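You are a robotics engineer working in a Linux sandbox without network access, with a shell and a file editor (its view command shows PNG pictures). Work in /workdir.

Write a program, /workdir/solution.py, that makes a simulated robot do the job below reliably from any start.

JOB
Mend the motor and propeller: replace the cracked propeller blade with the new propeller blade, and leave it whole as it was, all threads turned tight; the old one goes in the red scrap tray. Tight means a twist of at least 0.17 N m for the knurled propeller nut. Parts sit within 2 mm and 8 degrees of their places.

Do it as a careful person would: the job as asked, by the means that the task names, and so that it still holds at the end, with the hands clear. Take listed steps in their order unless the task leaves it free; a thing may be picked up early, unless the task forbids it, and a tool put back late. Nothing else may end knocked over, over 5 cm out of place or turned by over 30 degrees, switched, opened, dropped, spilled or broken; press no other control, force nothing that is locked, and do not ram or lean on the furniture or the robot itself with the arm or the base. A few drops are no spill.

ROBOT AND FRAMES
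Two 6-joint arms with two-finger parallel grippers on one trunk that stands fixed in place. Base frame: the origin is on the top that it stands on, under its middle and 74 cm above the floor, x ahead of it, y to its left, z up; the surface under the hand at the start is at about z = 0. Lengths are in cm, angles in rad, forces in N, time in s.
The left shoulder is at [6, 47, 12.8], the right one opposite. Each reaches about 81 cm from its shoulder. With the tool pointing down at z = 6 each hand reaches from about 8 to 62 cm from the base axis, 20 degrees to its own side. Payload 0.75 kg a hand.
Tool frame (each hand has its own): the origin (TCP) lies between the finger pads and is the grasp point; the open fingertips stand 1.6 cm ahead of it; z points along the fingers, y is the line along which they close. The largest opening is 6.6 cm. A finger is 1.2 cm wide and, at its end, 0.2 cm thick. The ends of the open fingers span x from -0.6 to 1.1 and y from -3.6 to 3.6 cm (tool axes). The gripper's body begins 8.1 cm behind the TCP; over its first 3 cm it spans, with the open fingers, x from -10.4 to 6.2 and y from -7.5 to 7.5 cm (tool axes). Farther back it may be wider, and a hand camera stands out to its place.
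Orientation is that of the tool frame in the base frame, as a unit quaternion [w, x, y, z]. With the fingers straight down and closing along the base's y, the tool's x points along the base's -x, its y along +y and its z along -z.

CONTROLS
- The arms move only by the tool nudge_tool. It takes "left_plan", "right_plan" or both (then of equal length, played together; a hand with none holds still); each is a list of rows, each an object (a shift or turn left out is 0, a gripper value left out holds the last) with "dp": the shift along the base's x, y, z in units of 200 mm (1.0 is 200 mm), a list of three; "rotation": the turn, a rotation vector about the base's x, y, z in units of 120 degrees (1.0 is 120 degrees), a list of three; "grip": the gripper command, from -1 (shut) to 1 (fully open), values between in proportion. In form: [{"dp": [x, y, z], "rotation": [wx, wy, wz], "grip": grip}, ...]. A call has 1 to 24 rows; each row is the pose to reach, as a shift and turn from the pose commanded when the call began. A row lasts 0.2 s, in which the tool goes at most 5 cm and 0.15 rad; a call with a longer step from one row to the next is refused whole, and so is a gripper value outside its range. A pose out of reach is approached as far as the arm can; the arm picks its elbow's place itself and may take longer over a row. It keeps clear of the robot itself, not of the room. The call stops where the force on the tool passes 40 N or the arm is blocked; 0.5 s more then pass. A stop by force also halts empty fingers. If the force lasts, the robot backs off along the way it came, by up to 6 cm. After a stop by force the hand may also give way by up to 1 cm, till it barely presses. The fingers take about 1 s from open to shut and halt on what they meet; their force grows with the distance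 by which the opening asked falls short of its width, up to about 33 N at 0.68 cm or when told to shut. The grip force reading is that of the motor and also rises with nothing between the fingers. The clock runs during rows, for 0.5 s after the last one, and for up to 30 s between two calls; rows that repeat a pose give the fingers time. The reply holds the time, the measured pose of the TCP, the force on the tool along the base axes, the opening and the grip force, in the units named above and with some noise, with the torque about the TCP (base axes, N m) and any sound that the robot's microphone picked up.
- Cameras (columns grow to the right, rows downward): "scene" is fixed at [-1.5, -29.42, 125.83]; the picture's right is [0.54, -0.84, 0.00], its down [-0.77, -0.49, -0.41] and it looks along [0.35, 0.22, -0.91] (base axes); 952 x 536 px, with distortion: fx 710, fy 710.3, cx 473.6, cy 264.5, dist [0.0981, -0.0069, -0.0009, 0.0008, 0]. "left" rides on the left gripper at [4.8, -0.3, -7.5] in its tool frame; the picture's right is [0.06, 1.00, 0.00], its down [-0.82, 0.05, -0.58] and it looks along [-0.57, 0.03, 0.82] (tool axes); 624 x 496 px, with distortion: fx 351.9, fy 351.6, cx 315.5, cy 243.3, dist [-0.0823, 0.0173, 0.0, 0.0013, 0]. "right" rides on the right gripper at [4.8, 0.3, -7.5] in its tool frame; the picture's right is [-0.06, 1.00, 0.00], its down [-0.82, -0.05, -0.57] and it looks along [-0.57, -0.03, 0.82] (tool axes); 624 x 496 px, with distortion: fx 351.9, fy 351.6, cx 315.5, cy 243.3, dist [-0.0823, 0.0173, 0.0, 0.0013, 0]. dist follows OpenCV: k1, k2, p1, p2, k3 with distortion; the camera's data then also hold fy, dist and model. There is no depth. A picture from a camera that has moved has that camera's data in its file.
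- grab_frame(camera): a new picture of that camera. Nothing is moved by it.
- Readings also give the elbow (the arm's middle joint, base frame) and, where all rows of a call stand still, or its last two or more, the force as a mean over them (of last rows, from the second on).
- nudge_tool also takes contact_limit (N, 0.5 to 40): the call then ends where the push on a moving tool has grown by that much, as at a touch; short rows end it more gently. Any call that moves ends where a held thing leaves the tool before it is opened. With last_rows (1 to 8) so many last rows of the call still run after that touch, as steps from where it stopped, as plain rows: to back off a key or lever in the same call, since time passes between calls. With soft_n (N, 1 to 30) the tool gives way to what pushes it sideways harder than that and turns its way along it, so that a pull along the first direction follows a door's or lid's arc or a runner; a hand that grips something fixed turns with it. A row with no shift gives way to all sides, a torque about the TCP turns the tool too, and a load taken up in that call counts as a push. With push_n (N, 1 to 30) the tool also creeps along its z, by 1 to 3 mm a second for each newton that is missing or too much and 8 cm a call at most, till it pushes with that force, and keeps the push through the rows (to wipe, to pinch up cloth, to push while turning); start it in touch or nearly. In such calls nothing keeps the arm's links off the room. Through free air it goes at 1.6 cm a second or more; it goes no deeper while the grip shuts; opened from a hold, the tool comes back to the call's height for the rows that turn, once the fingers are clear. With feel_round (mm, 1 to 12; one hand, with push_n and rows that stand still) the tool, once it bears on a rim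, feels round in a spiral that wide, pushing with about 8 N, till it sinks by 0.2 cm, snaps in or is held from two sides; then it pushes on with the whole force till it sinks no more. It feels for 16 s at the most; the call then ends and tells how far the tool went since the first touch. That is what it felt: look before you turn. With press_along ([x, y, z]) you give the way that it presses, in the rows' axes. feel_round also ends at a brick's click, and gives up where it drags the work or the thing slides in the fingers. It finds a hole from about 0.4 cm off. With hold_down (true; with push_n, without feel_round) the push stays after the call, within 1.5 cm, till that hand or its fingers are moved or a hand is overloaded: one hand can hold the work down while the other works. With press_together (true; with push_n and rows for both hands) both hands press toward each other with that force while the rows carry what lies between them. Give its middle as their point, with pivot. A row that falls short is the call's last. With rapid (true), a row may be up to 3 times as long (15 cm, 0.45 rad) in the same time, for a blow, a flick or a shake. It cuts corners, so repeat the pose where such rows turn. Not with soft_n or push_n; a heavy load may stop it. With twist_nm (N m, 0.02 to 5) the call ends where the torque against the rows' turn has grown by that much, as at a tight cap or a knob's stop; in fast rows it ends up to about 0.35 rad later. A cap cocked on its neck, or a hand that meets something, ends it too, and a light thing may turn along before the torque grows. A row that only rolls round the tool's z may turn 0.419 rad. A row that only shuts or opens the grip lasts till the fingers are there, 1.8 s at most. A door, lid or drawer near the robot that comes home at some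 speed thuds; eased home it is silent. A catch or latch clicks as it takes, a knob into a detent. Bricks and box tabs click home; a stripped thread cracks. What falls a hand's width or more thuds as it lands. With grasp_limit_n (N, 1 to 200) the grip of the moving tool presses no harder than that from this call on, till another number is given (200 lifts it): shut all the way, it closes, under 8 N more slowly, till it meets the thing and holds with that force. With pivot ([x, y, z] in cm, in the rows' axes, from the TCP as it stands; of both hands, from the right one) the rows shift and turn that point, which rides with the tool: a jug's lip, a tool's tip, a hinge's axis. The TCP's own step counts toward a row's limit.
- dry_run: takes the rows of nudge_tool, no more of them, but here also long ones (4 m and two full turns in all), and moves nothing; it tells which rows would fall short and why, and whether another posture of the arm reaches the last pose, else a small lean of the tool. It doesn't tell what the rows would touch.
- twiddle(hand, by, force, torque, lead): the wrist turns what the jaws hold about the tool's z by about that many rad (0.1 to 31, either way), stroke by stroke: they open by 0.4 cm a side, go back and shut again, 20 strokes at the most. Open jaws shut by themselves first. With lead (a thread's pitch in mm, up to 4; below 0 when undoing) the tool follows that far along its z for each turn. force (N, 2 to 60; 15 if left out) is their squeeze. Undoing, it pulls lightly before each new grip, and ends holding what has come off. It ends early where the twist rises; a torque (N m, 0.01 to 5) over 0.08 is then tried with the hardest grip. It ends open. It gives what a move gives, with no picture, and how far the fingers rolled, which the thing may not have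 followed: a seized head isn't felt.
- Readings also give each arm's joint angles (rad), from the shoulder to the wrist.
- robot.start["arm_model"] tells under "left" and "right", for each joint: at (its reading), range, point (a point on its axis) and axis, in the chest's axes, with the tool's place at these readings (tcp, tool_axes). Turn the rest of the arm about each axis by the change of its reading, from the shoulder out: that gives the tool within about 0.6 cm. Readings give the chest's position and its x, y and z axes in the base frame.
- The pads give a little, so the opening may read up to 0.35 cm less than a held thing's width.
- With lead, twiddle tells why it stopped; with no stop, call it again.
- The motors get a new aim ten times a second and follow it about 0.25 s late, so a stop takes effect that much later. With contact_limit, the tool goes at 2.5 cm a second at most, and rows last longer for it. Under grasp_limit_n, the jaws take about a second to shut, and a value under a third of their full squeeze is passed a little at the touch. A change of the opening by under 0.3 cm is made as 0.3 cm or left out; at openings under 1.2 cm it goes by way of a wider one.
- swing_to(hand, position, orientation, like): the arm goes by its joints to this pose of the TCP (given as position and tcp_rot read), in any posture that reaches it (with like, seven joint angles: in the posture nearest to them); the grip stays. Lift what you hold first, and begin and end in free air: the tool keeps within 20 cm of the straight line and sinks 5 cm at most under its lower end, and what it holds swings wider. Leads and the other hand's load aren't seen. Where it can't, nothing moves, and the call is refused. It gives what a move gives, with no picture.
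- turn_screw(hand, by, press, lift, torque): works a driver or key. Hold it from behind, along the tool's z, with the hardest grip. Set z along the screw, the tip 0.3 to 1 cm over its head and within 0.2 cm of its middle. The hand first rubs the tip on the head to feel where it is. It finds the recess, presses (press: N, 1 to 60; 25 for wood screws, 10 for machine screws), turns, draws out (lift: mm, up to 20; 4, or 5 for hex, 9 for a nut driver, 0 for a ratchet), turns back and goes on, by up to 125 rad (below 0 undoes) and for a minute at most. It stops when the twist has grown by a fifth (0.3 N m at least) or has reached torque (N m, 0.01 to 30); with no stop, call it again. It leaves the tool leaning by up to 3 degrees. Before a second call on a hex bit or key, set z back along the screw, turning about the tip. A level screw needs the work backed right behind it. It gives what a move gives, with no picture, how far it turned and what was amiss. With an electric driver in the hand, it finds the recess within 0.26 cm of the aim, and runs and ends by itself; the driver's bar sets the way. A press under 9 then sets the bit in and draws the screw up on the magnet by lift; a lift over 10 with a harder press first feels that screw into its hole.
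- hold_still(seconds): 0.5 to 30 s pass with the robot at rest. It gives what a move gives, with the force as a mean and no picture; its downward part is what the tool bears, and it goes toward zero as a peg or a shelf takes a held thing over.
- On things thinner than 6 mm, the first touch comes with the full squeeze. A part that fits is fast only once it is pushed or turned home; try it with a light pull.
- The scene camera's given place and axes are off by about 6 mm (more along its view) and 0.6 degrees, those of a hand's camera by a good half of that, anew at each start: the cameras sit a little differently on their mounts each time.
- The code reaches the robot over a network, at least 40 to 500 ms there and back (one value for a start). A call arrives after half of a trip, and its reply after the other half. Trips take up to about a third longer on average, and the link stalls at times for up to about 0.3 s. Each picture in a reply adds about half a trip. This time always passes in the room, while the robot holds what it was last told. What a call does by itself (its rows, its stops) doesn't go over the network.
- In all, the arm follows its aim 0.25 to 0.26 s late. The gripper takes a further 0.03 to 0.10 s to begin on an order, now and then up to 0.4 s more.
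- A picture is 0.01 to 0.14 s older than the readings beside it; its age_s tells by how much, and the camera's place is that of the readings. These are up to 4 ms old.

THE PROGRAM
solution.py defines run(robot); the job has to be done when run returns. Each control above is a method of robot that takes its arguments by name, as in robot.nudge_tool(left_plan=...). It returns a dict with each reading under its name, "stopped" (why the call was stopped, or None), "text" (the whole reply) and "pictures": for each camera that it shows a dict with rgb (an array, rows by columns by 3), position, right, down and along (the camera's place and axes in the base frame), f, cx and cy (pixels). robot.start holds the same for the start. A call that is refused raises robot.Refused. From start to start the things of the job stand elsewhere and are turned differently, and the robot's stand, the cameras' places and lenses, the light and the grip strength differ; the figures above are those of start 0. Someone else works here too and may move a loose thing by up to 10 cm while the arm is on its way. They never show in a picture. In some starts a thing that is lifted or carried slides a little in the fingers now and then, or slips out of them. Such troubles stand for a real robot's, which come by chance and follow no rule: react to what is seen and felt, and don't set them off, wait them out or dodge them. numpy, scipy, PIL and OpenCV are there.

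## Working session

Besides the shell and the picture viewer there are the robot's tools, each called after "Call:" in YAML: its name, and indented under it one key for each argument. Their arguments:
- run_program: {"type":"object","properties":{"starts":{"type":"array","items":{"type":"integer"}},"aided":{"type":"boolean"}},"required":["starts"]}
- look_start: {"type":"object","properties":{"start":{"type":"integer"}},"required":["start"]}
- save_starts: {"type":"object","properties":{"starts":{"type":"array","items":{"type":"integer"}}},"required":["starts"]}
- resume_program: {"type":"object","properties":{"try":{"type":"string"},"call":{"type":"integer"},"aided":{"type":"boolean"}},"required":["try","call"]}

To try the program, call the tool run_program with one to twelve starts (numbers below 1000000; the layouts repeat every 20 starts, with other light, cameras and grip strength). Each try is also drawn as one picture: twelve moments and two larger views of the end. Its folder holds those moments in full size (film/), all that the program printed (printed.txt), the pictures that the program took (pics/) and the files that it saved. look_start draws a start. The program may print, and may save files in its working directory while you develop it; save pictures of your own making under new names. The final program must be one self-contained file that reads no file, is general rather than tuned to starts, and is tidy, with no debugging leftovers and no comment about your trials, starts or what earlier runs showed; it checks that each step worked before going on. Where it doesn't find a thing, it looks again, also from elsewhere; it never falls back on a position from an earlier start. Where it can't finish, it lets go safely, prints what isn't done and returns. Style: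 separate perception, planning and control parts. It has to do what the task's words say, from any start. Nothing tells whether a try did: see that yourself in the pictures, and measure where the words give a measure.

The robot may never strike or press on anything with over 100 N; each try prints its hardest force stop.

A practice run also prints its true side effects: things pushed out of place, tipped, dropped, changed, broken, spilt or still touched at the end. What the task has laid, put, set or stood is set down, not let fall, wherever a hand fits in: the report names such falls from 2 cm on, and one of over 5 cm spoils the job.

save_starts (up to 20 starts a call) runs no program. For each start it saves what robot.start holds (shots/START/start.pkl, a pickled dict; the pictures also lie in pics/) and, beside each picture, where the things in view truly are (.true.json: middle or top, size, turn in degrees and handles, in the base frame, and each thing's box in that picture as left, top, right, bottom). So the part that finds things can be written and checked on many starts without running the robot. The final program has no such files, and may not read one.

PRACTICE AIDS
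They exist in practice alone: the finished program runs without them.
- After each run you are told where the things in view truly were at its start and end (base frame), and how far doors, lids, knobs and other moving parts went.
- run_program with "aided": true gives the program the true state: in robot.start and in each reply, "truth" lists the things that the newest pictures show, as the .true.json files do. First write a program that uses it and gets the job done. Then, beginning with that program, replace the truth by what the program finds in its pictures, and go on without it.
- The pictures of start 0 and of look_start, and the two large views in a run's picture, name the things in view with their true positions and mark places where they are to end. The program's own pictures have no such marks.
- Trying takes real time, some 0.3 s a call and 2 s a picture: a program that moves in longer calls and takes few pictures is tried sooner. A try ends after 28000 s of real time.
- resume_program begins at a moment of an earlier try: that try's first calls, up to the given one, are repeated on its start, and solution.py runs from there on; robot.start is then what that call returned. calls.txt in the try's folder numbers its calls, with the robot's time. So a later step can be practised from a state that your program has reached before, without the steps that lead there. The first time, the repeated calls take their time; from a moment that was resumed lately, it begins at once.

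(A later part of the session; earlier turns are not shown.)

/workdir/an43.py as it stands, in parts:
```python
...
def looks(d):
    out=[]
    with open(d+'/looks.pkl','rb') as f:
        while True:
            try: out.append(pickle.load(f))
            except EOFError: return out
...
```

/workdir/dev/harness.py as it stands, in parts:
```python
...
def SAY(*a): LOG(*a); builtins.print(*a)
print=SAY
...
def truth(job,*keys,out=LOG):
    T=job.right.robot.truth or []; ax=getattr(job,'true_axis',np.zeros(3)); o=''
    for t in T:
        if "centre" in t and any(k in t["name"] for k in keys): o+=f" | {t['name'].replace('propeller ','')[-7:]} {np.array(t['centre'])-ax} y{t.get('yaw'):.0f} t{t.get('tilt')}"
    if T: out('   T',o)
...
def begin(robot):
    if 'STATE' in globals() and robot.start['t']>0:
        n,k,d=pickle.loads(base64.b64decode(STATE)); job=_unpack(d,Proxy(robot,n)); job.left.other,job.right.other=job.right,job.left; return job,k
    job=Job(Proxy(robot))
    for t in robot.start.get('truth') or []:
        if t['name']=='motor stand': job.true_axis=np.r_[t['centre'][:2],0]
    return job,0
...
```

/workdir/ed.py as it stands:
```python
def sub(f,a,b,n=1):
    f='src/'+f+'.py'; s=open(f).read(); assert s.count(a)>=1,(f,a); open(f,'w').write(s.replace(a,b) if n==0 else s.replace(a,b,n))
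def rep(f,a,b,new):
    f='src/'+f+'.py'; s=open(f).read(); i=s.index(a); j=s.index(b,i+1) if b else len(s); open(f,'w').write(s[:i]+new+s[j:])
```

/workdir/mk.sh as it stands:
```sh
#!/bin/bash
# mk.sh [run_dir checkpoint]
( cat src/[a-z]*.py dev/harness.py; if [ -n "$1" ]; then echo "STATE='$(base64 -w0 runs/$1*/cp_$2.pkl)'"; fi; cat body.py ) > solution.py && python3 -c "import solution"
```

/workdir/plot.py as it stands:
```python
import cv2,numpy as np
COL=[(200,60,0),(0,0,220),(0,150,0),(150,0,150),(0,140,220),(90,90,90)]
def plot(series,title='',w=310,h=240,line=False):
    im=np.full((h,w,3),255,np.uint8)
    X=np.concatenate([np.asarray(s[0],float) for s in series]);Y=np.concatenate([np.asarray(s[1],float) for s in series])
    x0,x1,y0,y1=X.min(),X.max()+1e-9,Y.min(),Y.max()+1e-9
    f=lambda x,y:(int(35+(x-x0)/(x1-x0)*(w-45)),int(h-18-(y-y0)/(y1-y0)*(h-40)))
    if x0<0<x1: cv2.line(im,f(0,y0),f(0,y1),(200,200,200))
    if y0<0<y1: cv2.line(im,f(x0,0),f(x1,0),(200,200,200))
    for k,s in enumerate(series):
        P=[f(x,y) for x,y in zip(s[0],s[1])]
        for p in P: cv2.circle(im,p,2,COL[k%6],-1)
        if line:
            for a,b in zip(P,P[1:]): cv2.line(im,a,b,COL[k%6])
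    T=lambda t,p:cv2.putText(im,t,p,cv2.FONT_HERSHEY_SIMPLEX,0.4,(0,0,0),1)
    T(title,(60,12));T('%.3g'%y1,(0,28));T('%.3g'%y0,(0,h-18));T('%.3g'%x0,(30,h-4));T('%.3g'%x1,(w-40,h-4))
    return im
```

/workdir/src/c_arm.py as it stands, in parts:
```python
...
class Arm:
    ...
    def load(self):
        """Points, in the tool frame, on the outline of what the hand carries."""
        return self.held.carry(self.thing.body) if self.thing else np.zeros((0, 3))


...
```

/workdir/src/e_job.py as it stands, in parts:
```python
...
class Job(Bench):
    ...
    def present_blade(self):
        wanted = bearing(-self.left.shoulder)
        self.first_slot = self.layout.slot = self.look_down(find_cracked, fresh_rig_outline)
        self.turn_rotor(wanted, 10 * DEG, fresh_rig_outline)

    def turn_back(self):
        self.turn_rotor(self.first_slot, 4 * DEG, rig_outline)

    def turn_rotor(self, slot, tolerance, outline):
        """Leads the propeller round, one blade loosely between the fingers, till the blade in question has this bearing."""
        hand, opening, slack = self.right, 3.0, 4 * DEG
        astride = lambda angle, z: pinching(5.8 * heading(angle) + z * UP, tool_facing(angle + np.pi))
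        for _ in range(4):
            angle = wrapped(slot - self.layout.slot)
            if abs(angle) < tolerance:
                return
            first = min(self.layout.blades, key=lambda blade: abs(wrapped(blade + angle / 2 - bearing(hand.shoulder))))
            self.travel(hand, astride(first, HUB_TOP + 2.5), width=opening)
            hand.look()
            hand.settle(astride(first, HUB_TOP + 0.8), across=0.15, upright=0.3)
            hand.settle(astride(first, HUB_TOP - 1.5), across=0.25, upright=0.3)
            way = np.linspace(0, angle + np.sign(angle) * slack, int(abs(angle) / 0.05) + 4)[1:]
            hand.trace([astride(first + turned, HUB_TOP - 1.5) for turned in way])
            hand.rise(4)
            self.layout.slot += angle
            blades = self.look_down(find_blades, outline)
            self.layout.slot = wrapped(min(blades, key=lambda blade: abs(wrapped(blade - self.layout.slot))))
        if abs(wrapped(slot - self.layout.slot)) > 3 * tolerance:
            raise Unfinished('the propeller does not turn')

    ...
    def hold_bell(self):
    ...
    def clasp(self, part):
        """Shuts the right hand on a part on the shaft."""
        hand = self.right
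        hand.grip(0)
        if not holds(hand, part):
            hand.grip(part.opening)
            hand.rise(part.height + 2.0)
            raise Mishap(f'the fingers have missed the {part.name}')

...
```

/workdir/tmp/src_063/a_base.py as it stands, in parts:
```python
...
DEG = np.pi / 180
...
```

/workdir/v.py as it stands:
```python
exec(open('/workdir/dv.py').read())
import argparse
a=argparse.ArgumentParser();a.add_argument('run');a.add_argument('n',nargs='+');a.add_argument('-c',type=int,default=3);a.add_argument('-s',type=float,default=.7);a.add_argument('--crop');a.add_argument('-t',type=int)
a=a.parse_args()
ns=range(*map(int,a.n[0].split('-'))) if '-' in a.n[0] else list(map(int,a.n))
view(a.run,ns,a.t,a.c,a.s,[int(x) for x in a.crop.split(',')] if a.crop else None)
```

```bash
cd /workdir && cat > an46.py <<'E'
import pickle,sys,glob,re,numpy as np
def items(f):
    with open(f,'rb') as fl:
        while True:
            try: yield pickle.load(fl)
            except EOFError: return
w=lambda a:(a+60)%120-60
for d in sorted(glob.glob('runs/'+sys.argv[1]+'*')):
    steps=[(int(m[1]),int(m[2])) for m in re.finditer(r'^\[(\d+)\].*#(\d+)',open(d+'/log.txt').read(),re.M)] or [(0,0)]
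    out=[];last=None;res={}
    for L in items(d+'/looks.pkl'):
        k=max(s for s,n in steps if n<L['n']); T=L['truth'] or []
        hub=[t for t in T if 'hub' in t['name'] and 'grey' in t['name']]
        B=[t for t in T if 'blade' in t['name'] and 8.5<t['centre'][2]<9.6]
        if hub and len(B)==3:
            h=hub[0]; r={}
            for t in B:
                v=np.array(t['centre'])-h['centre']; a=np.degrees(np.arctan2(v[1],v[0]))-h['yaw']
                r[int(round(a/120))%3]=round(w(t['yaw']-h['yaw']))
            s=','.join(f'{r.get(i,9):d}' for i in range(3))
            if s!=last: out.append(f"[{k}]{s}"); last=s
    print(d[-3:],' '.join(out))
print(h,B[0])
E
python3 an46.py 063; python3 an46.py 064
```

```text
120 [0]0,0,0 [5]0,0,3 [10]1,0,3 [11]1,1,-1 [11]1,1,-2 [11]3,2,-1 [11]38,2,-3 [13]1,1,-1 [16]1,2,-2 [17]-1,2,2 [18]-1,1,3 [18]-1,1,2 [18]-1,0,2 [20]-2,0,1 [20]-1,0,2 [21]-2,-1,2
121 [0]0,0,0 [5]0,0,3 [6]0,1,3 [10]0,0,2 [11]-1,0,1 [11]3,1,0 [11]-52,1,-1 [13]-3,-1,-2 [14]-1,0,-2 [16]0,1,-2 [18]-1,0,2 [20]-1,0,3 [20]-2,-3,-2 [20]-2,-3,-3 [21]-1,-3,-3
122 [0]0,0,0 [5]0,0,2 [6]0,1,3 [6]0,0,2 [10]-1,0,2 [11]0,2,0 [11]2,2,-2 [11]38,2,-3 [13]-1,0,0 [14]-2,0,0 [15]-1,0,0 [16]-1,0,-1 [18]-1,-1,2 [18]-2,0,2 [18]-2,-1,2 [20]1,2,2 [20]0,1,2 [21]0,1,1
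123 [0]0,0,0 [3]0,1,0 [5]0,0,2 [6]0,0,3 [7]0,0,2 [10]0,-1,2 [11]-1,-2,2 [11]3,-1,1 [11]40,-2,1 [13]-1,-2,2 [15]-2,-2,2 [16]-2,-2,1 [18]-1,-3,2 [18]0,-3,2 [18]-1,-2,2 [18]0,-2,3 [20]-1,-3,2
124 [0]0,0,0 [5]0,0,3 [6]0,0,2 [9]0,-1,2 [10]0,-1,3 [11]0,2,-1 [11]1,1,-2 [11]-46,1,-2 [13]-1,-2,2 [18]-1,-3,2 [18]0,-2,3 [20]-1,-2,2 [20]3,2,-2 [20]3,-2,2 [20]2,-3,2 [21]3,-2,2
125 [0]0,0,0 [5]0,0,1 [6]0,1,1 [9]0,0,1 [10]1,0,2 [11]0,-2,3 [11]2,-1,3 [11]37,-3,2 [13]0,-3,2 [16]0,-2,2 [18]0,-3,2 [20]-2,0,-2 [20]-3,0,-3 [21]-2,0,-1
126 [0]0,0,0 [3]0,1,0 [5]0,0,3 [6]0,0,2 [11]1,-2,3 [11]1,-2,2 [11]40,-3,-1 [13]0,-2,-2 [14]0,-2,-3 [14]0,-1,-2 [18]-1,-1,2 [18]-1,-2,2 [21]-1,-1,2
127 [0]0,0,0 [5]0,-2,3 [9]0,-3,2 [10]0,-2,3 [11]0,-2,1 [11]2,-1,1 [11]54,0,0 [13]0,-2,0 [14]0,-1,0 [16]-1,-1,-1 [17]0,-1,-1 [18]0,-1,1 [18]1,-1,1 [20]0,-1,1 [20]1,-1,1 [21]2,0,2
128 [0]0,0,0 [5]0,0,2 [6]0,0,3 [7]0,0,2 [8]0,0,3 [11]0,3,2 [11]3,3,2 [11]39,3,1 [13]1,0,2 [16]1,1,2 [18]1,1,3 [18]1,0,2 [18]2,1,3 [20]1,1,2 [21]1,0,2
129 [0]0,0,0 [5]0,-1,2 [6]0,-1,3 [6]0,-1,2 [8]0,-1,3 [10]0,-2,3 [11]0,-2,2 [11]2,-2,2 [11]34,-2,3 [13]-1,-1,-2 [17]-2,0,1 [18]-2,0,2 [20]-3,-1,2 [20]-2,0,2 [21]-2,-1,2
130 [0]0,0,0 [5]0,0,3 [11]0,2,-1 [11]-2,2,-1 [11]35,2,-2 [13]0,-1,-2 [14]1,0,-1 [15]2,0,-2 [16]2,0,-1 [17]-1,1,3 [18]-1,0,3 [18]-2,0,2 [18]-2,0,3 [20]-2,-1,2 [20]-2,0,3 [21]-1,0,2
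131 [0]0,0,0 [5]0,0,3 [11]0,-1,1 [11]3,0,2 [11]42,-1,1 [13]0,-2,2 [14]1,-2,2 [16]1,-1,1 [18]1,-1,2 [18]2,-1,3 [18]1,-1,3 [20]1,-2,2 [20]-1,-1,2 [21]-2,-1,1
{'name': 'grey propeller hub', 'centre': [32.8, -6.2, 9.2], 'size': [4.4, 4.4, 1.2], 'yaw': 178.0, 'tilt': 0, 'foot_top_z': [8.6, 9.8]} {'name': 'propeller blade', 'centre': [26.7, -5.8, 9.3], 'size': [10.8, 2.2, 0.8], 'yaw': 176.0, 'tilt': 1, 'foot_top_z': [8.9, 9.8]}
122 [0]0,0,0 [0]2,0,0 [0]-2,0,1 [0]-3,-1,0 [0]2,-1,1 [0]-3,-2,2 [0]2,-1,2 [0]-2,-1,3
{'name': 'grey propeller hub', 'centre': [32.9, -1.5, 9.2], 'size': [4.4, 4.4, 1.2], 'yaw': -177.0, 'tilt': 0, 'foot_top_z': [8.6, 9.8]} {'name': 'propeller blade', 'centre': [36.1, -6.7, 9.3], 'size': [10.8, 2.2, 0.8], 'yaw': -58.0, 'tilt': 1, 'foot_top_z': [8.9, 9.8]}
```

```bash
cd /workdir && python3 - <<'E'
from PIL import Image
import glob
fs=sorted(glob.glob('runs/063_start122/film/*'))
im=Image.open(fs[5]); print(im.size)
print(sorted(glob.glob('runs/063_start122/pics/*png'))[:40])
E
python3 v.py 063 101 103 124 199 219 239 -t 122 -c 3 -s .7 2>&1 | tail -3; cat dv.py | head -40
```

```text
(640, 400)
['runs/063_start122/pics/000_left.png', 'runs/063_start122/pics/000_right.png', 'runs/063_start122/pics/000_scene.png', 'runs/063_start122/pics/002_left.png', 'runs/063_start122/pics/003_left.png', 'runs/063_start122/pics/005_right.png', 'runs/063_start122/pics/006_right.png', 'runs/063_start122/pics/007_right.png', 'runs/063_start122/pics/012_left.png', 'runs/063_start122/pics/017_left.png', 'runs/063_start122/pics/020_left.png', 'runs/063_start122/pics/039_left.png', 'runs/063_start122/pics/059_right.png', 'runs/063_start122/pics/061_right.png', 'runs/063_start122/pics/082_right.png', 'runs/063_start122/pics/098_right.png', 'runs/063_start122/pics/100_right.png',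 'runs/063_start122/pics/111_right.png', 'runs/063_start122/pics/115_left.png', 'runs/063_start122/pics/117_left.png', 'runs/063_start122/pics/120_left.png', 'runs/063_start122/pics/123_left.png', 'runs/063_start122/pics/130_right.png', 'runs/063_start122/pics/138_right.png', 'runs/063_start122/pics/153_right.png', 'runs/063_start122/pics/226_right.png', 'runs/063_start122/pics/237_right.png', 'runs/063_start122/pics/246_right.png', 'runs/063_start122/pics/259_right.png', 'runs/063_start122/pics/270_right.png', 'runs/063_start122/pics/280_right.png', 'runs/063_start122/pics/292_right.png', 'runs/063_start122/pics/308_left.png', 'runs/063_start122/pics/310_left.png', 'runs/063_start122/pics/323_right.png', 'runs/063_start122/pics/325_right.png', 'runs/063_start122/pics/333_right.png', 'runs/063_start122/pics/337_right.png', 'runs/063_start122/pics/342_right.png', 'runs/063_start122/pics/346_right.png']
    ~~~~^^^^^^^^^^^^^^^^^^^^^^^^^^^^^^^^^^^^^^^^^^^^^^^^^^^^^^^^^^^^^^^^^^^^^^^^^^^^^^
  File "<string>", line 72, in view
KeyError: 101
import sys,glob,pickle,json,os
os.chdir('/workdir')
for _f in sorted(glob.glob('src/[a-z]*.py')): exec(compile(open(_f).read(),_f,'exec'))
from mont import mont
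from plot import plot
np.set_printoptions(suppress=True,linewidth=220,precision=2)
def draw(pic,edges,cam=None,im=None,col=(0,255,0),k=1):
    im=cv2.resize(pic.rgb[...,::-1].astype(np.uint8),None,fx=k,fy=k,interpolation=cv2.INTER_CUBIC) if im is None else im
    eye,ax=cam or pic.camera
    for e in edges:
        for u in pic.pixels((e[0]-eye)@ax):
            if np.all(np.abs(u)<5000): cv2.circle(im,tuple(np.round(((u+0.5)*k-0.5)*16).astype(int)),12,col,-1,cv2.LINE_AA,4)
    return im
def old(path,side):
    pic,rep,mnt,dp,dR=pickle.load(open(path,'rb')); P=Picture(pic); g=given_mount(side)
    Rr=P.R@g[1].T; pr=P.p-Rr@g[0]; Rt=dR@Rr
    P.R=Rt@mnt[0]; P.p=pr+dp+Rt@mnt[1]-[33,-1.5,0]; return P
def free(P,outline=None,reaches=(25,12,6,3,3),s=(0.5,0.03)):
    p0,R0=P.p.copy(),P.R.copy()
    cam=lambda x:(p0+s[0]*x[:3],turn(s[1]*x[3:])@R0)
    x,C,a=fit_outline(P,outline or rig_outline,cam,6,reaches); P.p,P.R=cam(x); return x,C,a
def load(path):
    d=pickle.load(open(path,'rb')); P=object.__new__(Picture); P.__dict__.update(d); P.rgb=P.rgb.astype(np.float32); P.__dict__.setdefault('clear',np.ones(P.rgb.shape[:2],bool))
    if 'p' in d: P.camera=Pose(d['p'],d['R']); fingers(P)
    return P
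def sheet(paths,cols=3,scale=1.0,crop=None,out='tmp/m.png'):
    ims=[]
    for f in paths:
        im=load(f).rgb[...,::-1].astype(np.uint8)
        if crop: im=im[crop[1]:crop[3],crop[0]:crop[2]]
        im=cv2.resize(np.ascontiguousarray(im),None,fx=scale,fy=scale,interpolation=cv2.INTER_CUBIC if scale>1 else cv2.INTER_AREA)
        cv2.putText(im,os.path.basename(f)[:-4],(4,14),cv2.FONT_HERSHEY_SIMPLEX,0.5,(0,255,0),1); ims.append(im)
    mont(ims,out,cols)
def planimg(P,mid,half,k=100,gamma=0.7,grid=0.5):
    pts,_,_=P.plan_view(np.array(mid,float),half,1/k); im=P.colours(P.project(pts))[::-1,:,::-1]; im=np.ascontiguousarray((255*(im/255)**gamma).astype(np.uint8))
    n=im.shape[0]
    for g in np.arange(-20,20,grid):
        for h in np.arange(-20,20,grid):
            x=(g-mid[0]+half)*k;y=n-1-(h-mid[1]+half)*k
            if 0<=x<n and 0<=y<n: cv2.circle(im,(int(round(x)),int(round(y))),2 if g%1==0 and h%1==0 else 1,(0,0,255) if g==0 or h==0 else (0,255,0),-1)
```

View /workdir/runs/063_start122/film/05_272s.png

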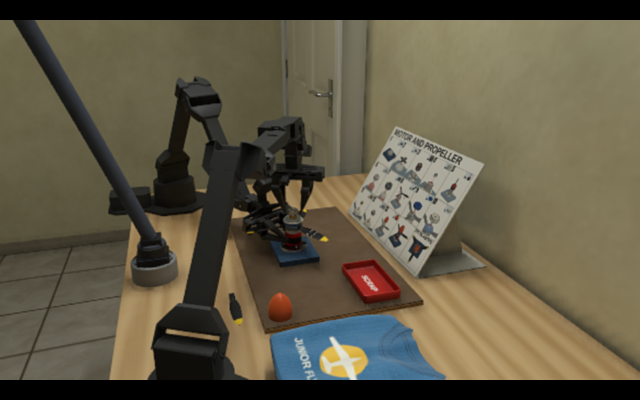

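```bash
cd /workdir && python3 - <<'E'
from PIL import Image
d='runs/063_start122/pics/'
ims=[Image.open(d+f+'.png').convert('RGB') for f in ('120_left','123_left','130_right','237_right')]
W=Image.new('RGB',(1248,992))
for i,im in enumerate(ims): W.paste(im,((i%2)*624,(i//2)*496))
W.save('tmp/m.png')
E
```

```text
(no output)
```

View /workdir/tmp/m.png

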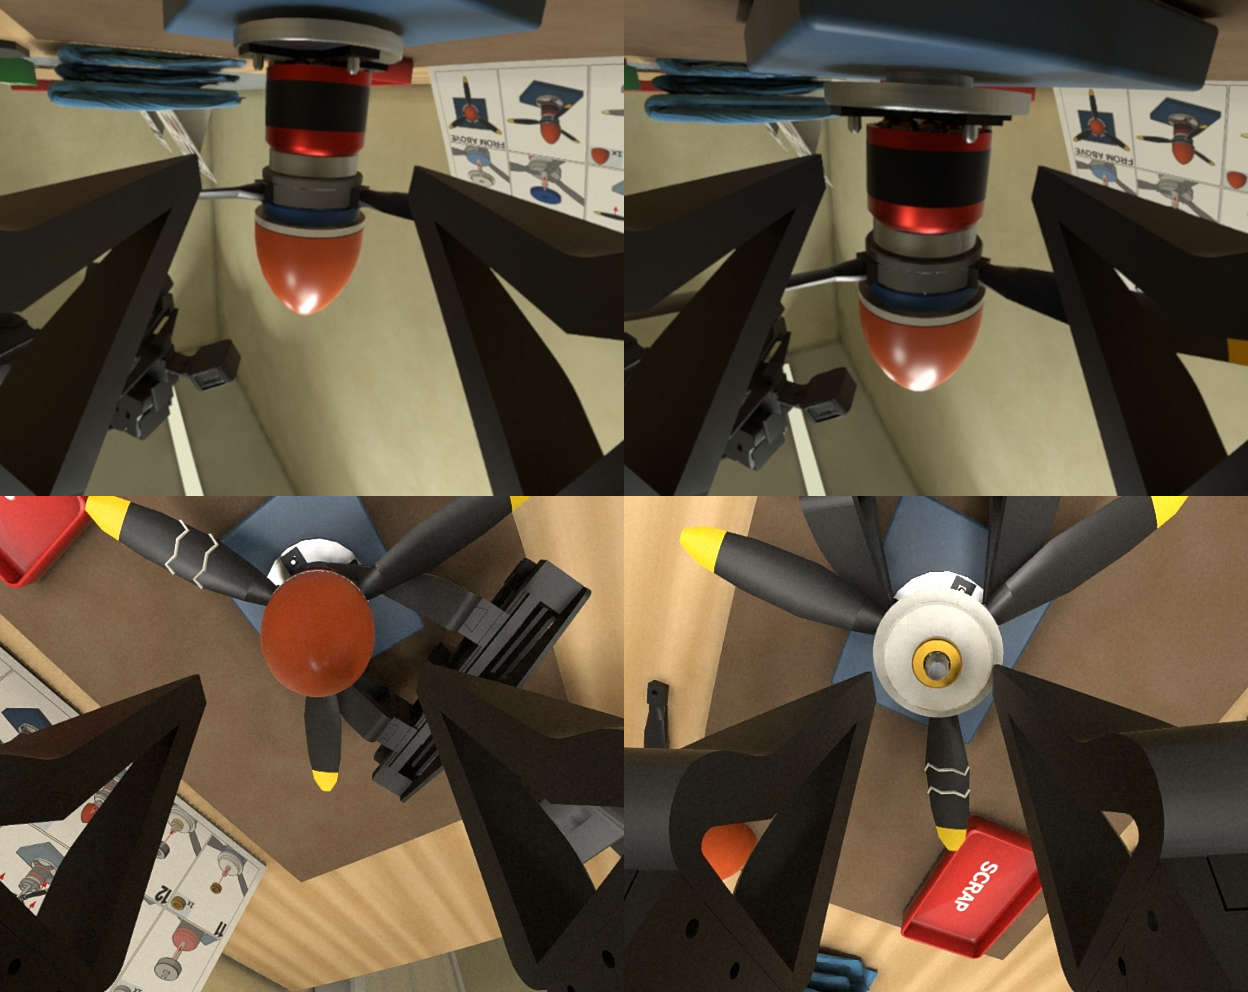

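```bash
cd /workdir && python3 - <<'E'
exec(open('ed.py').read())
sub('e_job',"hand, opening, slack = self.right, 3.0, 4 * DEG","hand = self.right")
sub('e_job',"HUB_TOP + 2.5), width=opening)","HUB_TOP + 2.5), width=3.0)")
sub('e_job','''            way = np.linspace(0, angle + np.sign(angle) * slack, int(abs(angle) / 0.05) + 4)[1:]
''','''            slack = np.sign(angle) * 8 * DEG    # of the blade between the fingers and in its slot
            way = np.r_[np.linspace(0, angle + slack, int(abs(angle) / 0.05) + 4), angle + slack * np.linspace(1, -0.5, 5)]
''')
sub('e_job',"self.turn_rotor(self.first_slot, 4 * DEG, rig_outline)","self.turn_rotor(self.first_slot, 5 * DEG, rig_outline)")
E
cat > body.py <<'E'
def run(robot):
    job,k=begin(robot); h=job.right
    job.present_blade(); SAY('slot',np.degrees(job.layout.slot),h.robot.n)
    for target in (np.pi,-60*DEG,np.pi,-60*DEG):
        job.turn_rotor(target,5*DEG,fresh_rig_outline); SAY('slot',np.degrees(job.layout.slot),h.robot.n); truth(job,'ller blade','bell','stator',out=SAY)
    job.hold_bell(); truth(job,'ller blade','bell','stator',out=SAY)
E
./mk.sh 063_start122 3
```

```text
(no output)
```

Call:
resume_program:
  try: "063_start122"
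  call: 73
  aided: true

```text
start 122: the program ran to its end; ended at 292 s after 79 calls; force stops 0; side effects: motor bell is still touched; picture: runs/065_start122/film.png
truly, at the start (base frame, cm): black cross mount middle [33.0, -1.5, 4.8], turned -90.0 degrees; red motor bell middle [33.0, -1.5, 8.8], turned -90.0 degrees; silver drive collar middle [33.0, -1.5, 8.2], turned -90.0 degrees; grey propeller hub middle [33.0, -1.5, 9.2], turned 180.0 degrees; propeller blade middle [41.5, 16.4, 1.5], turned -90.0 degrees; propeller blade middle [36.1, -6.8, 9.3], turned -60.0 degrees; propeller blade middle [36.1, 3.8, 9.3], turned 60.0 degrees; blue hub plate middle [33.0, -1.5, 10.1], turned -90.0 degrees; white spinner back plate middle [33.0, -1.5, 10.9], turned -90.0 degrees; orange spinner middle [33.0, -1.5, 13.3], turned -90.0 degrees; cracked propeller blade middle [26.9, -1.5, 9.3], turned -180.0 degrees; red scrap tray top [45.5, -20.5, 1.6], turned 90.0 degrees; motor stand middle [33.0, -1.5, 3.0], turned -90.0 degrees; motor building board middle [37.0, -1.5, 0.6], turned -90.0 degrees; red scrap tray middle [45.5, -20.5, 2.3], turned -90.0 degrees; motor leaflet middle [66.5, 1.6, 13.3], turned -89.0 degrees
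truly, at the end (base frame, cm): black cross mount middle [33.0, -1.5, 4.7], turned -90.0 degrees; copper wound stator middle [33.0, -1.5, 5.6], turned -89.0 degrees; red motor bell middle [33.1, -1.6, 8.8], turned 28.0 degrees; silver drive collar middle [33.1, -1.6, 8.1], turned 28.0 degrees; grey propeller hub middle [33.1, -1.6, 9.2], turned -62.0 degrees; propeller blade middle [15.7, -19.6, 0.3], turned -89.0 degrees; propeller blade middle [36.3, 3.6, 9.3], turned 58.0 degrees; propeller blade middle [27.0, -1.6, 9.3], turned -179.0 degrees; blue hub plate middle [33.1, -1.6, 10.1], turned 28.0 degrees; white spinner back plate middle [33.1, -1.6, 10.9], turned 28.0 degrees; orange spinner middle [33.1, -1.6, 13.3], turned 28.0 degrees; cracked propeller blade middle [35.8, -7.0, 9.3], turned -64.0 degrees; red scrap tray top [45.5, -20.5, 1.6], turned 90.0 degrees; motor stand middle [33.0, -1.5, 3.0], turned -90.0 degrees; motor building board middle [37.0, -1.5, 0.6], turned -90.0 degrees; red scrap tray middle [45.5, -20.5, 2.3], turned -90.0 degrees
slot -62.99999999999995 89
slot -178.99999999999997 101
   T  | or bell [0.  0.  8.8] y-90 t0 | blade [-17.3 -18.1   0.3] y-89 t5 | blade [ 3.  -5.3  9.3] y-61 t1 | blade [3.  5.3 9.3] y60 t1 | d blade [-6.1 -0.1  9.3] y-178 t1
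slot -62.000000000000014 113
   T  | or bell [0.1 0.  8.8] y28 t0 | blade [-17.3 -18.1   0.3] y-89 t5 | blade [3.3 5.1 9.3] y58 t1 | blade [-6.   0.1  9.3] y180 t1 | d blade [ 2.8 -5.5  9.3] y-64 t1
slot -178.99999999999997 125
   T  | or bell [0.  0.  8.8] y-90 t0 | blade [-17.3 -18.1   0.3] y-89 t5 | blade [ 3.  -5.3  9.3] y-60 t1 | blade [2.9 5.4 9.3] y62 t1 | d blade [-6.2  0.   9.3] y180 t1
slot -62.000000000000014 138
   T  | or bell [0.1 0.  8.8] y28 t0 | blade [-17.3 -18.1   0.3] y-89 t5 | blade [3.4 5.1 9.3] y57 t1 | blade [-6.1  0.1  9.3] y179 t1 | d blade [ 2.7 -5.5  9.3] y-65 t1
   T  |  stator [0.  0.  5.6] y-89 t0 | or bell [ 0.1 -0.1  8.8] y28 t0 | blade [-17.3 -18.1   0.3] y-89 t5 | blade [3.3 5.1 9.3] y58 t1 | blade [-6.  -0.1  9.3] y-179 t1 | d blade [ 2.8 -5.5  9.3] y-64 t1
```

```bash
cd /workdir && grep -H -A1 "Trying again\|   lost" runs/0[3-6]*/printed.txt | grep -v "^--" | grep "Trying\|lost" | sed 's#runs/##; s#/printed.txt##' | cut -c1-150 | grep -v "^05[5-9]\|^06[0-2]" | tail -60; ls runs | cut -c1-3 | uniq -c | tail -32 | tr '\n' ' '
```

```text
046_start0:Trying again: a part has slipped out of the fingers.
048_start5:Trying again: a part has slipped out of the fingers.
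049_start30:Trying again: a part has slipped out of the fingers.
050_start59:Trying again: the left hand does not get to its place.
050_start59:Trying again: the left hand does not get to its place.
050_start59:Trying again: the left hand does not get to its place.
050_start59:Trying again: the left hand does not get to its place.
052_start59:Trying again: a part has slipped out of the fingers.
052_start59:   lost washer [ -1.68 -25.56   3.68] 0.0 # 224
052_start59:Trying again: a part has slipped out of the fingers.
052_start59:   lost cracked blade [ 12.3  -24.4    5.26] 0.0 # 322
053_start111:Trying again: the right hand does not get to its place.
053_start111:Trying again: the fingers have missed the nut.
053_start111:Trying again: the fingers have missed the nut.
053_start111:Trying again: the fingers have missed the nut.
053_start112:Trying again: the fingers have missed the nut.
053_start112:Trying again: the fingers have missed the nut.
053_start112:Trying again: the fingers have missed the nut.
053_start112:Trying again: the fingers have missed the nut.
053_start115:Trying again: the fingers have missed the nut.
053_start115:Trying again: the fingers have missed the nut.
053_start115:Trying again: the fingers have missed the nut.
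053_start115:Trying again: the fingers have missed the nut.
054_start112:Trying again: the right hand does not get to its place.
054_start115:Trying again: a part has slipped out of the fingers.
054_start115:   lost cracked blade [ 0.8  -1.23 11.01] 0.21 # 306
      1 034       1 035       1 036       1 037       4 038       1 039       4 040       1 041       1 042       3 043       1 044       5 045       5 046       1 047       5 048      12 049      12 050       4 051      12 052      12 053       3 054       1 055       1 056       1 057       1 058       1 059       1 060       1 061       1 062      12 063       1 064       1 065 
```

```bash
cd /workdir && for r in 046_start0 048_start5 049_start30; do echo == $r; f=runs/$r/log.txt; [ -f $f ] || f=runs/$r/printed.txt; grep -B5 -A7 "Trying again" $f | cut -c1-170; done; echo; grep -B4 -A8 "Trying again" runs/052_start59/log.txt | cut -c1-170
```

```text
== 046_start0
   244 hub [-0.05  0.13  9.8 ] -61.0
   247 grip r 1.29
   252 UNSETTLED [-0.13 -0.02 -0.13] [ 0.6  2.  -1.7]
   256 UNSETTLED [ 0.08 -0.19 -0.07] [-0.4 -1.7 -1.4]
  STOP 263 stopped in row 1 (right hand): the held thing left the tool; the commanded pose 
Trying again: a part has slipped out of the fingers.
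   264 bear 12 [ 0.  -0.7 14.4]
   268 see cracked blade 20 (array([ 27.05, -18.86,   0.87]), 23)
   271 see cracked blade 3 None
   274 see cracked blade 20 (array([ 26.8 , -18.72,   0.87]), 4)
   277 see cracked blade 3 None
   280 see cracked blade 20 (array([ 26.47, -18.66,   0.87]), 3)
   283 see cracked blade 3 None
== 048_start5
   349 see new blade 1 (array([-16.61, -13.63,   0.89]), -89)
   351 ease False err [0.03 0.05 1.09] push 6.57 pinch [-16.57 -14.19   0.36]
   351 floor [0.01 0.04 0.32]
   362 grip r 1.03
  STOP 365 stopped in row 8 (right hand): the held thing left the tool; the commanded pose 
Trying again: a part has slipped out of the fingers.
   369 see new blade 20 (array([-8.14, -5.97,  2.05]), -28)
   372 see new blade 3 None
   375 see new blade 20 (array([-8.17, -5.99,  2.06]), -28)
   378 see new blade 3 None
   381 see new blade 20 (array([-8.18, -6.  ,  2.06]), -28)
   384 see new blade 3 None
   387 see new blade 20 (array([-8.17, -5.99,  2.06]), -28)
== 049_start30
   16 see new blade 1 (array([ 8.72, 22.84,  2.06]), -90)
   20 ease False err [0.   0.05 0.86] push 4.24 pinch [ 8.71 22.57  1.21]
   20 floor [ 0.   -0.01 -0.01]
   26 grip l 1.01
  STOP 28 stopped in row 1 (left hand): the held thing left the tool; the commanded pose i
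Trying again: a part has slipped out of the fingers.
   32 see new blade 20 (array([ 8.38, 23.25,  2.07]), -90)
   36 see new blade 3 (array([ 8.4 , 23.45,  2.08]), -90)
   38 see new blade 1 (array([ 8.41, 23.47,  2.07]), -90)
   42 ease False err [-0.02  0.14  0.91] push 7.15 pinch [ 8.38 23.3   1.26]
   42 floor [-0.    0.01  0.03]
   46 grip l 1.01
   58 ease False err [-0.11  0.06  1.46] push 5.33 thing [-10.61   8.08   2.02]

[7] take off the washer #215 t327 p24
   218 on motor washer [-0.03  0.12 11.47]
   221 grip r 1.68
  STOP 224 stopped in row 3 (right hand): the held thing left the tool; the commanded pose 
Trying again: a part has slipped out of the fingers.
   lost washer [ -1.68 -25.56   3.68] 0.0 # 224
   225 bear 17 [ 2.  -3.6 18.7]
   229 jump [-0.59  0.58  0.12] [0.48 0.  ]
   229 see washer 20 (array([ -2.67, -25.11,   1.19]), 0)
   T  | blade [-16.9 -16.1   0.3] y-90 t5 | blade [3.  5.6 9.1] y59 t4 | blade [-6.2  0.   9.2] y-176 t3 | b plate [-0.1  0.3 10.2] y31 t0 | k plate [-0.1  0.3 11. ] y30 
[8] take off the back plate #229 t352 p26
   231 on motor back plate [-0.03  0.16 10.6 ]
   240 grip r 4.88
--
[11] scrap the cracked blade #291 t432 p32
   295 hub [-0.02  0.14  9.8 ] -58.24
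   297 hub [0.   0.16 9.8 ] -58.71
   307 grip r 1.31
Trying again: a part has slipped out of the fingers.
   lost cracked blade [ 12.3  -24.4    5.26] 0.0 # 322
  STOP 323 stopped in row 1 (right hand): the held thing left the tool; the commanded pose 
   323 bear 12 [ 0.2 -0.6  1. ]
     spot cracked blade 0.71 [ 12.25 -24.     2.07]
   327 see cracked blade 20 (array([ 12.19, -23.62,   2.45]), 96)
   T  | blade [-16.9 -16.1   0.3] y-90 t5 | blade [3.1 5.6 9.4] y58 t1 | blade [-6.3  0.3  9.4] y-179 t1 | k plate [ -0.8 -19.    1.7] y30 t0 |  washer [ -3.3 -24.8   1.5
   T  | or bell [-0.2  0.4  8.8] y32 t1 | rey hub [-0.1  0.4  9.2] y-60 t1 | blade [-16.9 -16.1   0.3] y-90 t5 | blade [3.1 5.6 9.4] y58 t1 | blade [-6.3  0.3  9.4] y-179
[12] let go of the hub #327 t478 p39
```

```bash
cd /workdir && for r in 057_start115 058_start115 059_start100 060_start100 061_start100; do echo == $r; grep -A14 "^drop" runs/$r/log.txt | cut -c1-150 | head -24; done
```

```text
== 057_start115
== 058_start115
== 059_start100
drop 1.4 0 0 333
   T  | d blade [ 3.8 -7.   2.9] y-94 t26
   lost cracked blade [ 0.88 -1.13 10.78] 0 # 334
   335 bear 12 [ 2.3 -3.6 13.6]
     spot cracked blade 0.66 [ 5.   -2.25  2.07]
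   340 see cracked blade 20 (array([ 5.71, -2.42,  2.07]), -104)
   342 see end of the blade 20 (array([  3.8 , -10.18,   2.07]), -111)
   345 see end of the blade 3 (array([  3.61, -10.95,   2.07]), -93)
   349 see end of the blade 3 (array([  3.65, -11.06,   2.07]), -97)
   351 see end of the blade 1 (array([  3.62, -11.16,   2.06]), -99)
   356 ease False err [-0.08 -0.06  1.39] push 5.48 pinch [  3.53 -11.22   1.4 ]
   356 floor [ 0.   -0.    0.06]
   367 grip r 0.15
     spot end of the blade 0.07 [  4.21 -10.     2.07]
   371 see end of the blade 3 None
== 060_start100
drop 1.4 0 0 336
   T  | d blade [ 3.2 -4.6  5.4] y-51 t52
   lost cracked blade [ 0.97 -1.13 11.31] 0 # 337
   338 bear 12 [ 3.2 -6.9 13.2]
   347 ease False err [-0.08  0.    2.37] push 4.27 thing [ 11.21 -24.31   3.34]
   T  | blade [-16.7 -19.    0.3] y-91 t5 | blade [2.6 5.7 9.1] y64 t4 | blade [-6.3 -0.2  9.1] y-176 t4 | b plate [ -9.6 -12.5   1.6] y31 t0 | k plat
     spot cracked blade 0.0 [  8.71 -25.81   2.47]
     spot cracked blade 0.0 [  6.96 -25.81   2.07]
   350 see cracked blade 3 None
     spot cracked blade 0.0 None
   352 see cracked blade 20 None
     spot cracked blade 0.01 [ -7.75 -41.25   0.87]
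   354 see cracked blade 20 None
     spot cracked blade 0.42 [ -2.25 -16.5    2.07]
   356 see cracked blade 20 (array([ -2.39, -16.58,   2.07]), -89)
== 061_start100
drop 1.4 0 0 338 False
   T  | d blade [ 3.8 -4.5  5.3] y-57 t48
   341 see cracked blade 20 (array([6.36, 1.31, 2.07]), -90)
   343 see end of the blade 20 (array([ 6.28, -7.24,  2.07]), -84)
   346 see end of the blade 3 (array([ 6.44, -7.21,  2.06]), -91)
   348 see end of the blade 1 (array([ 6.31, -7.16,  2.07]), -81)
   355 ease False err [ 0.02 -0.14  1.32] push 3.71 pinch [ 6.33 -7.3   1.34]
   355 floor [0.   0.01 0.07]
   357 grip r 0.19
FAILED 358 Mishap('a part has slipped out of the fingers') run:2006|retrieve:1388|pick:1288|move:1060|follow:1046|play:1029
```

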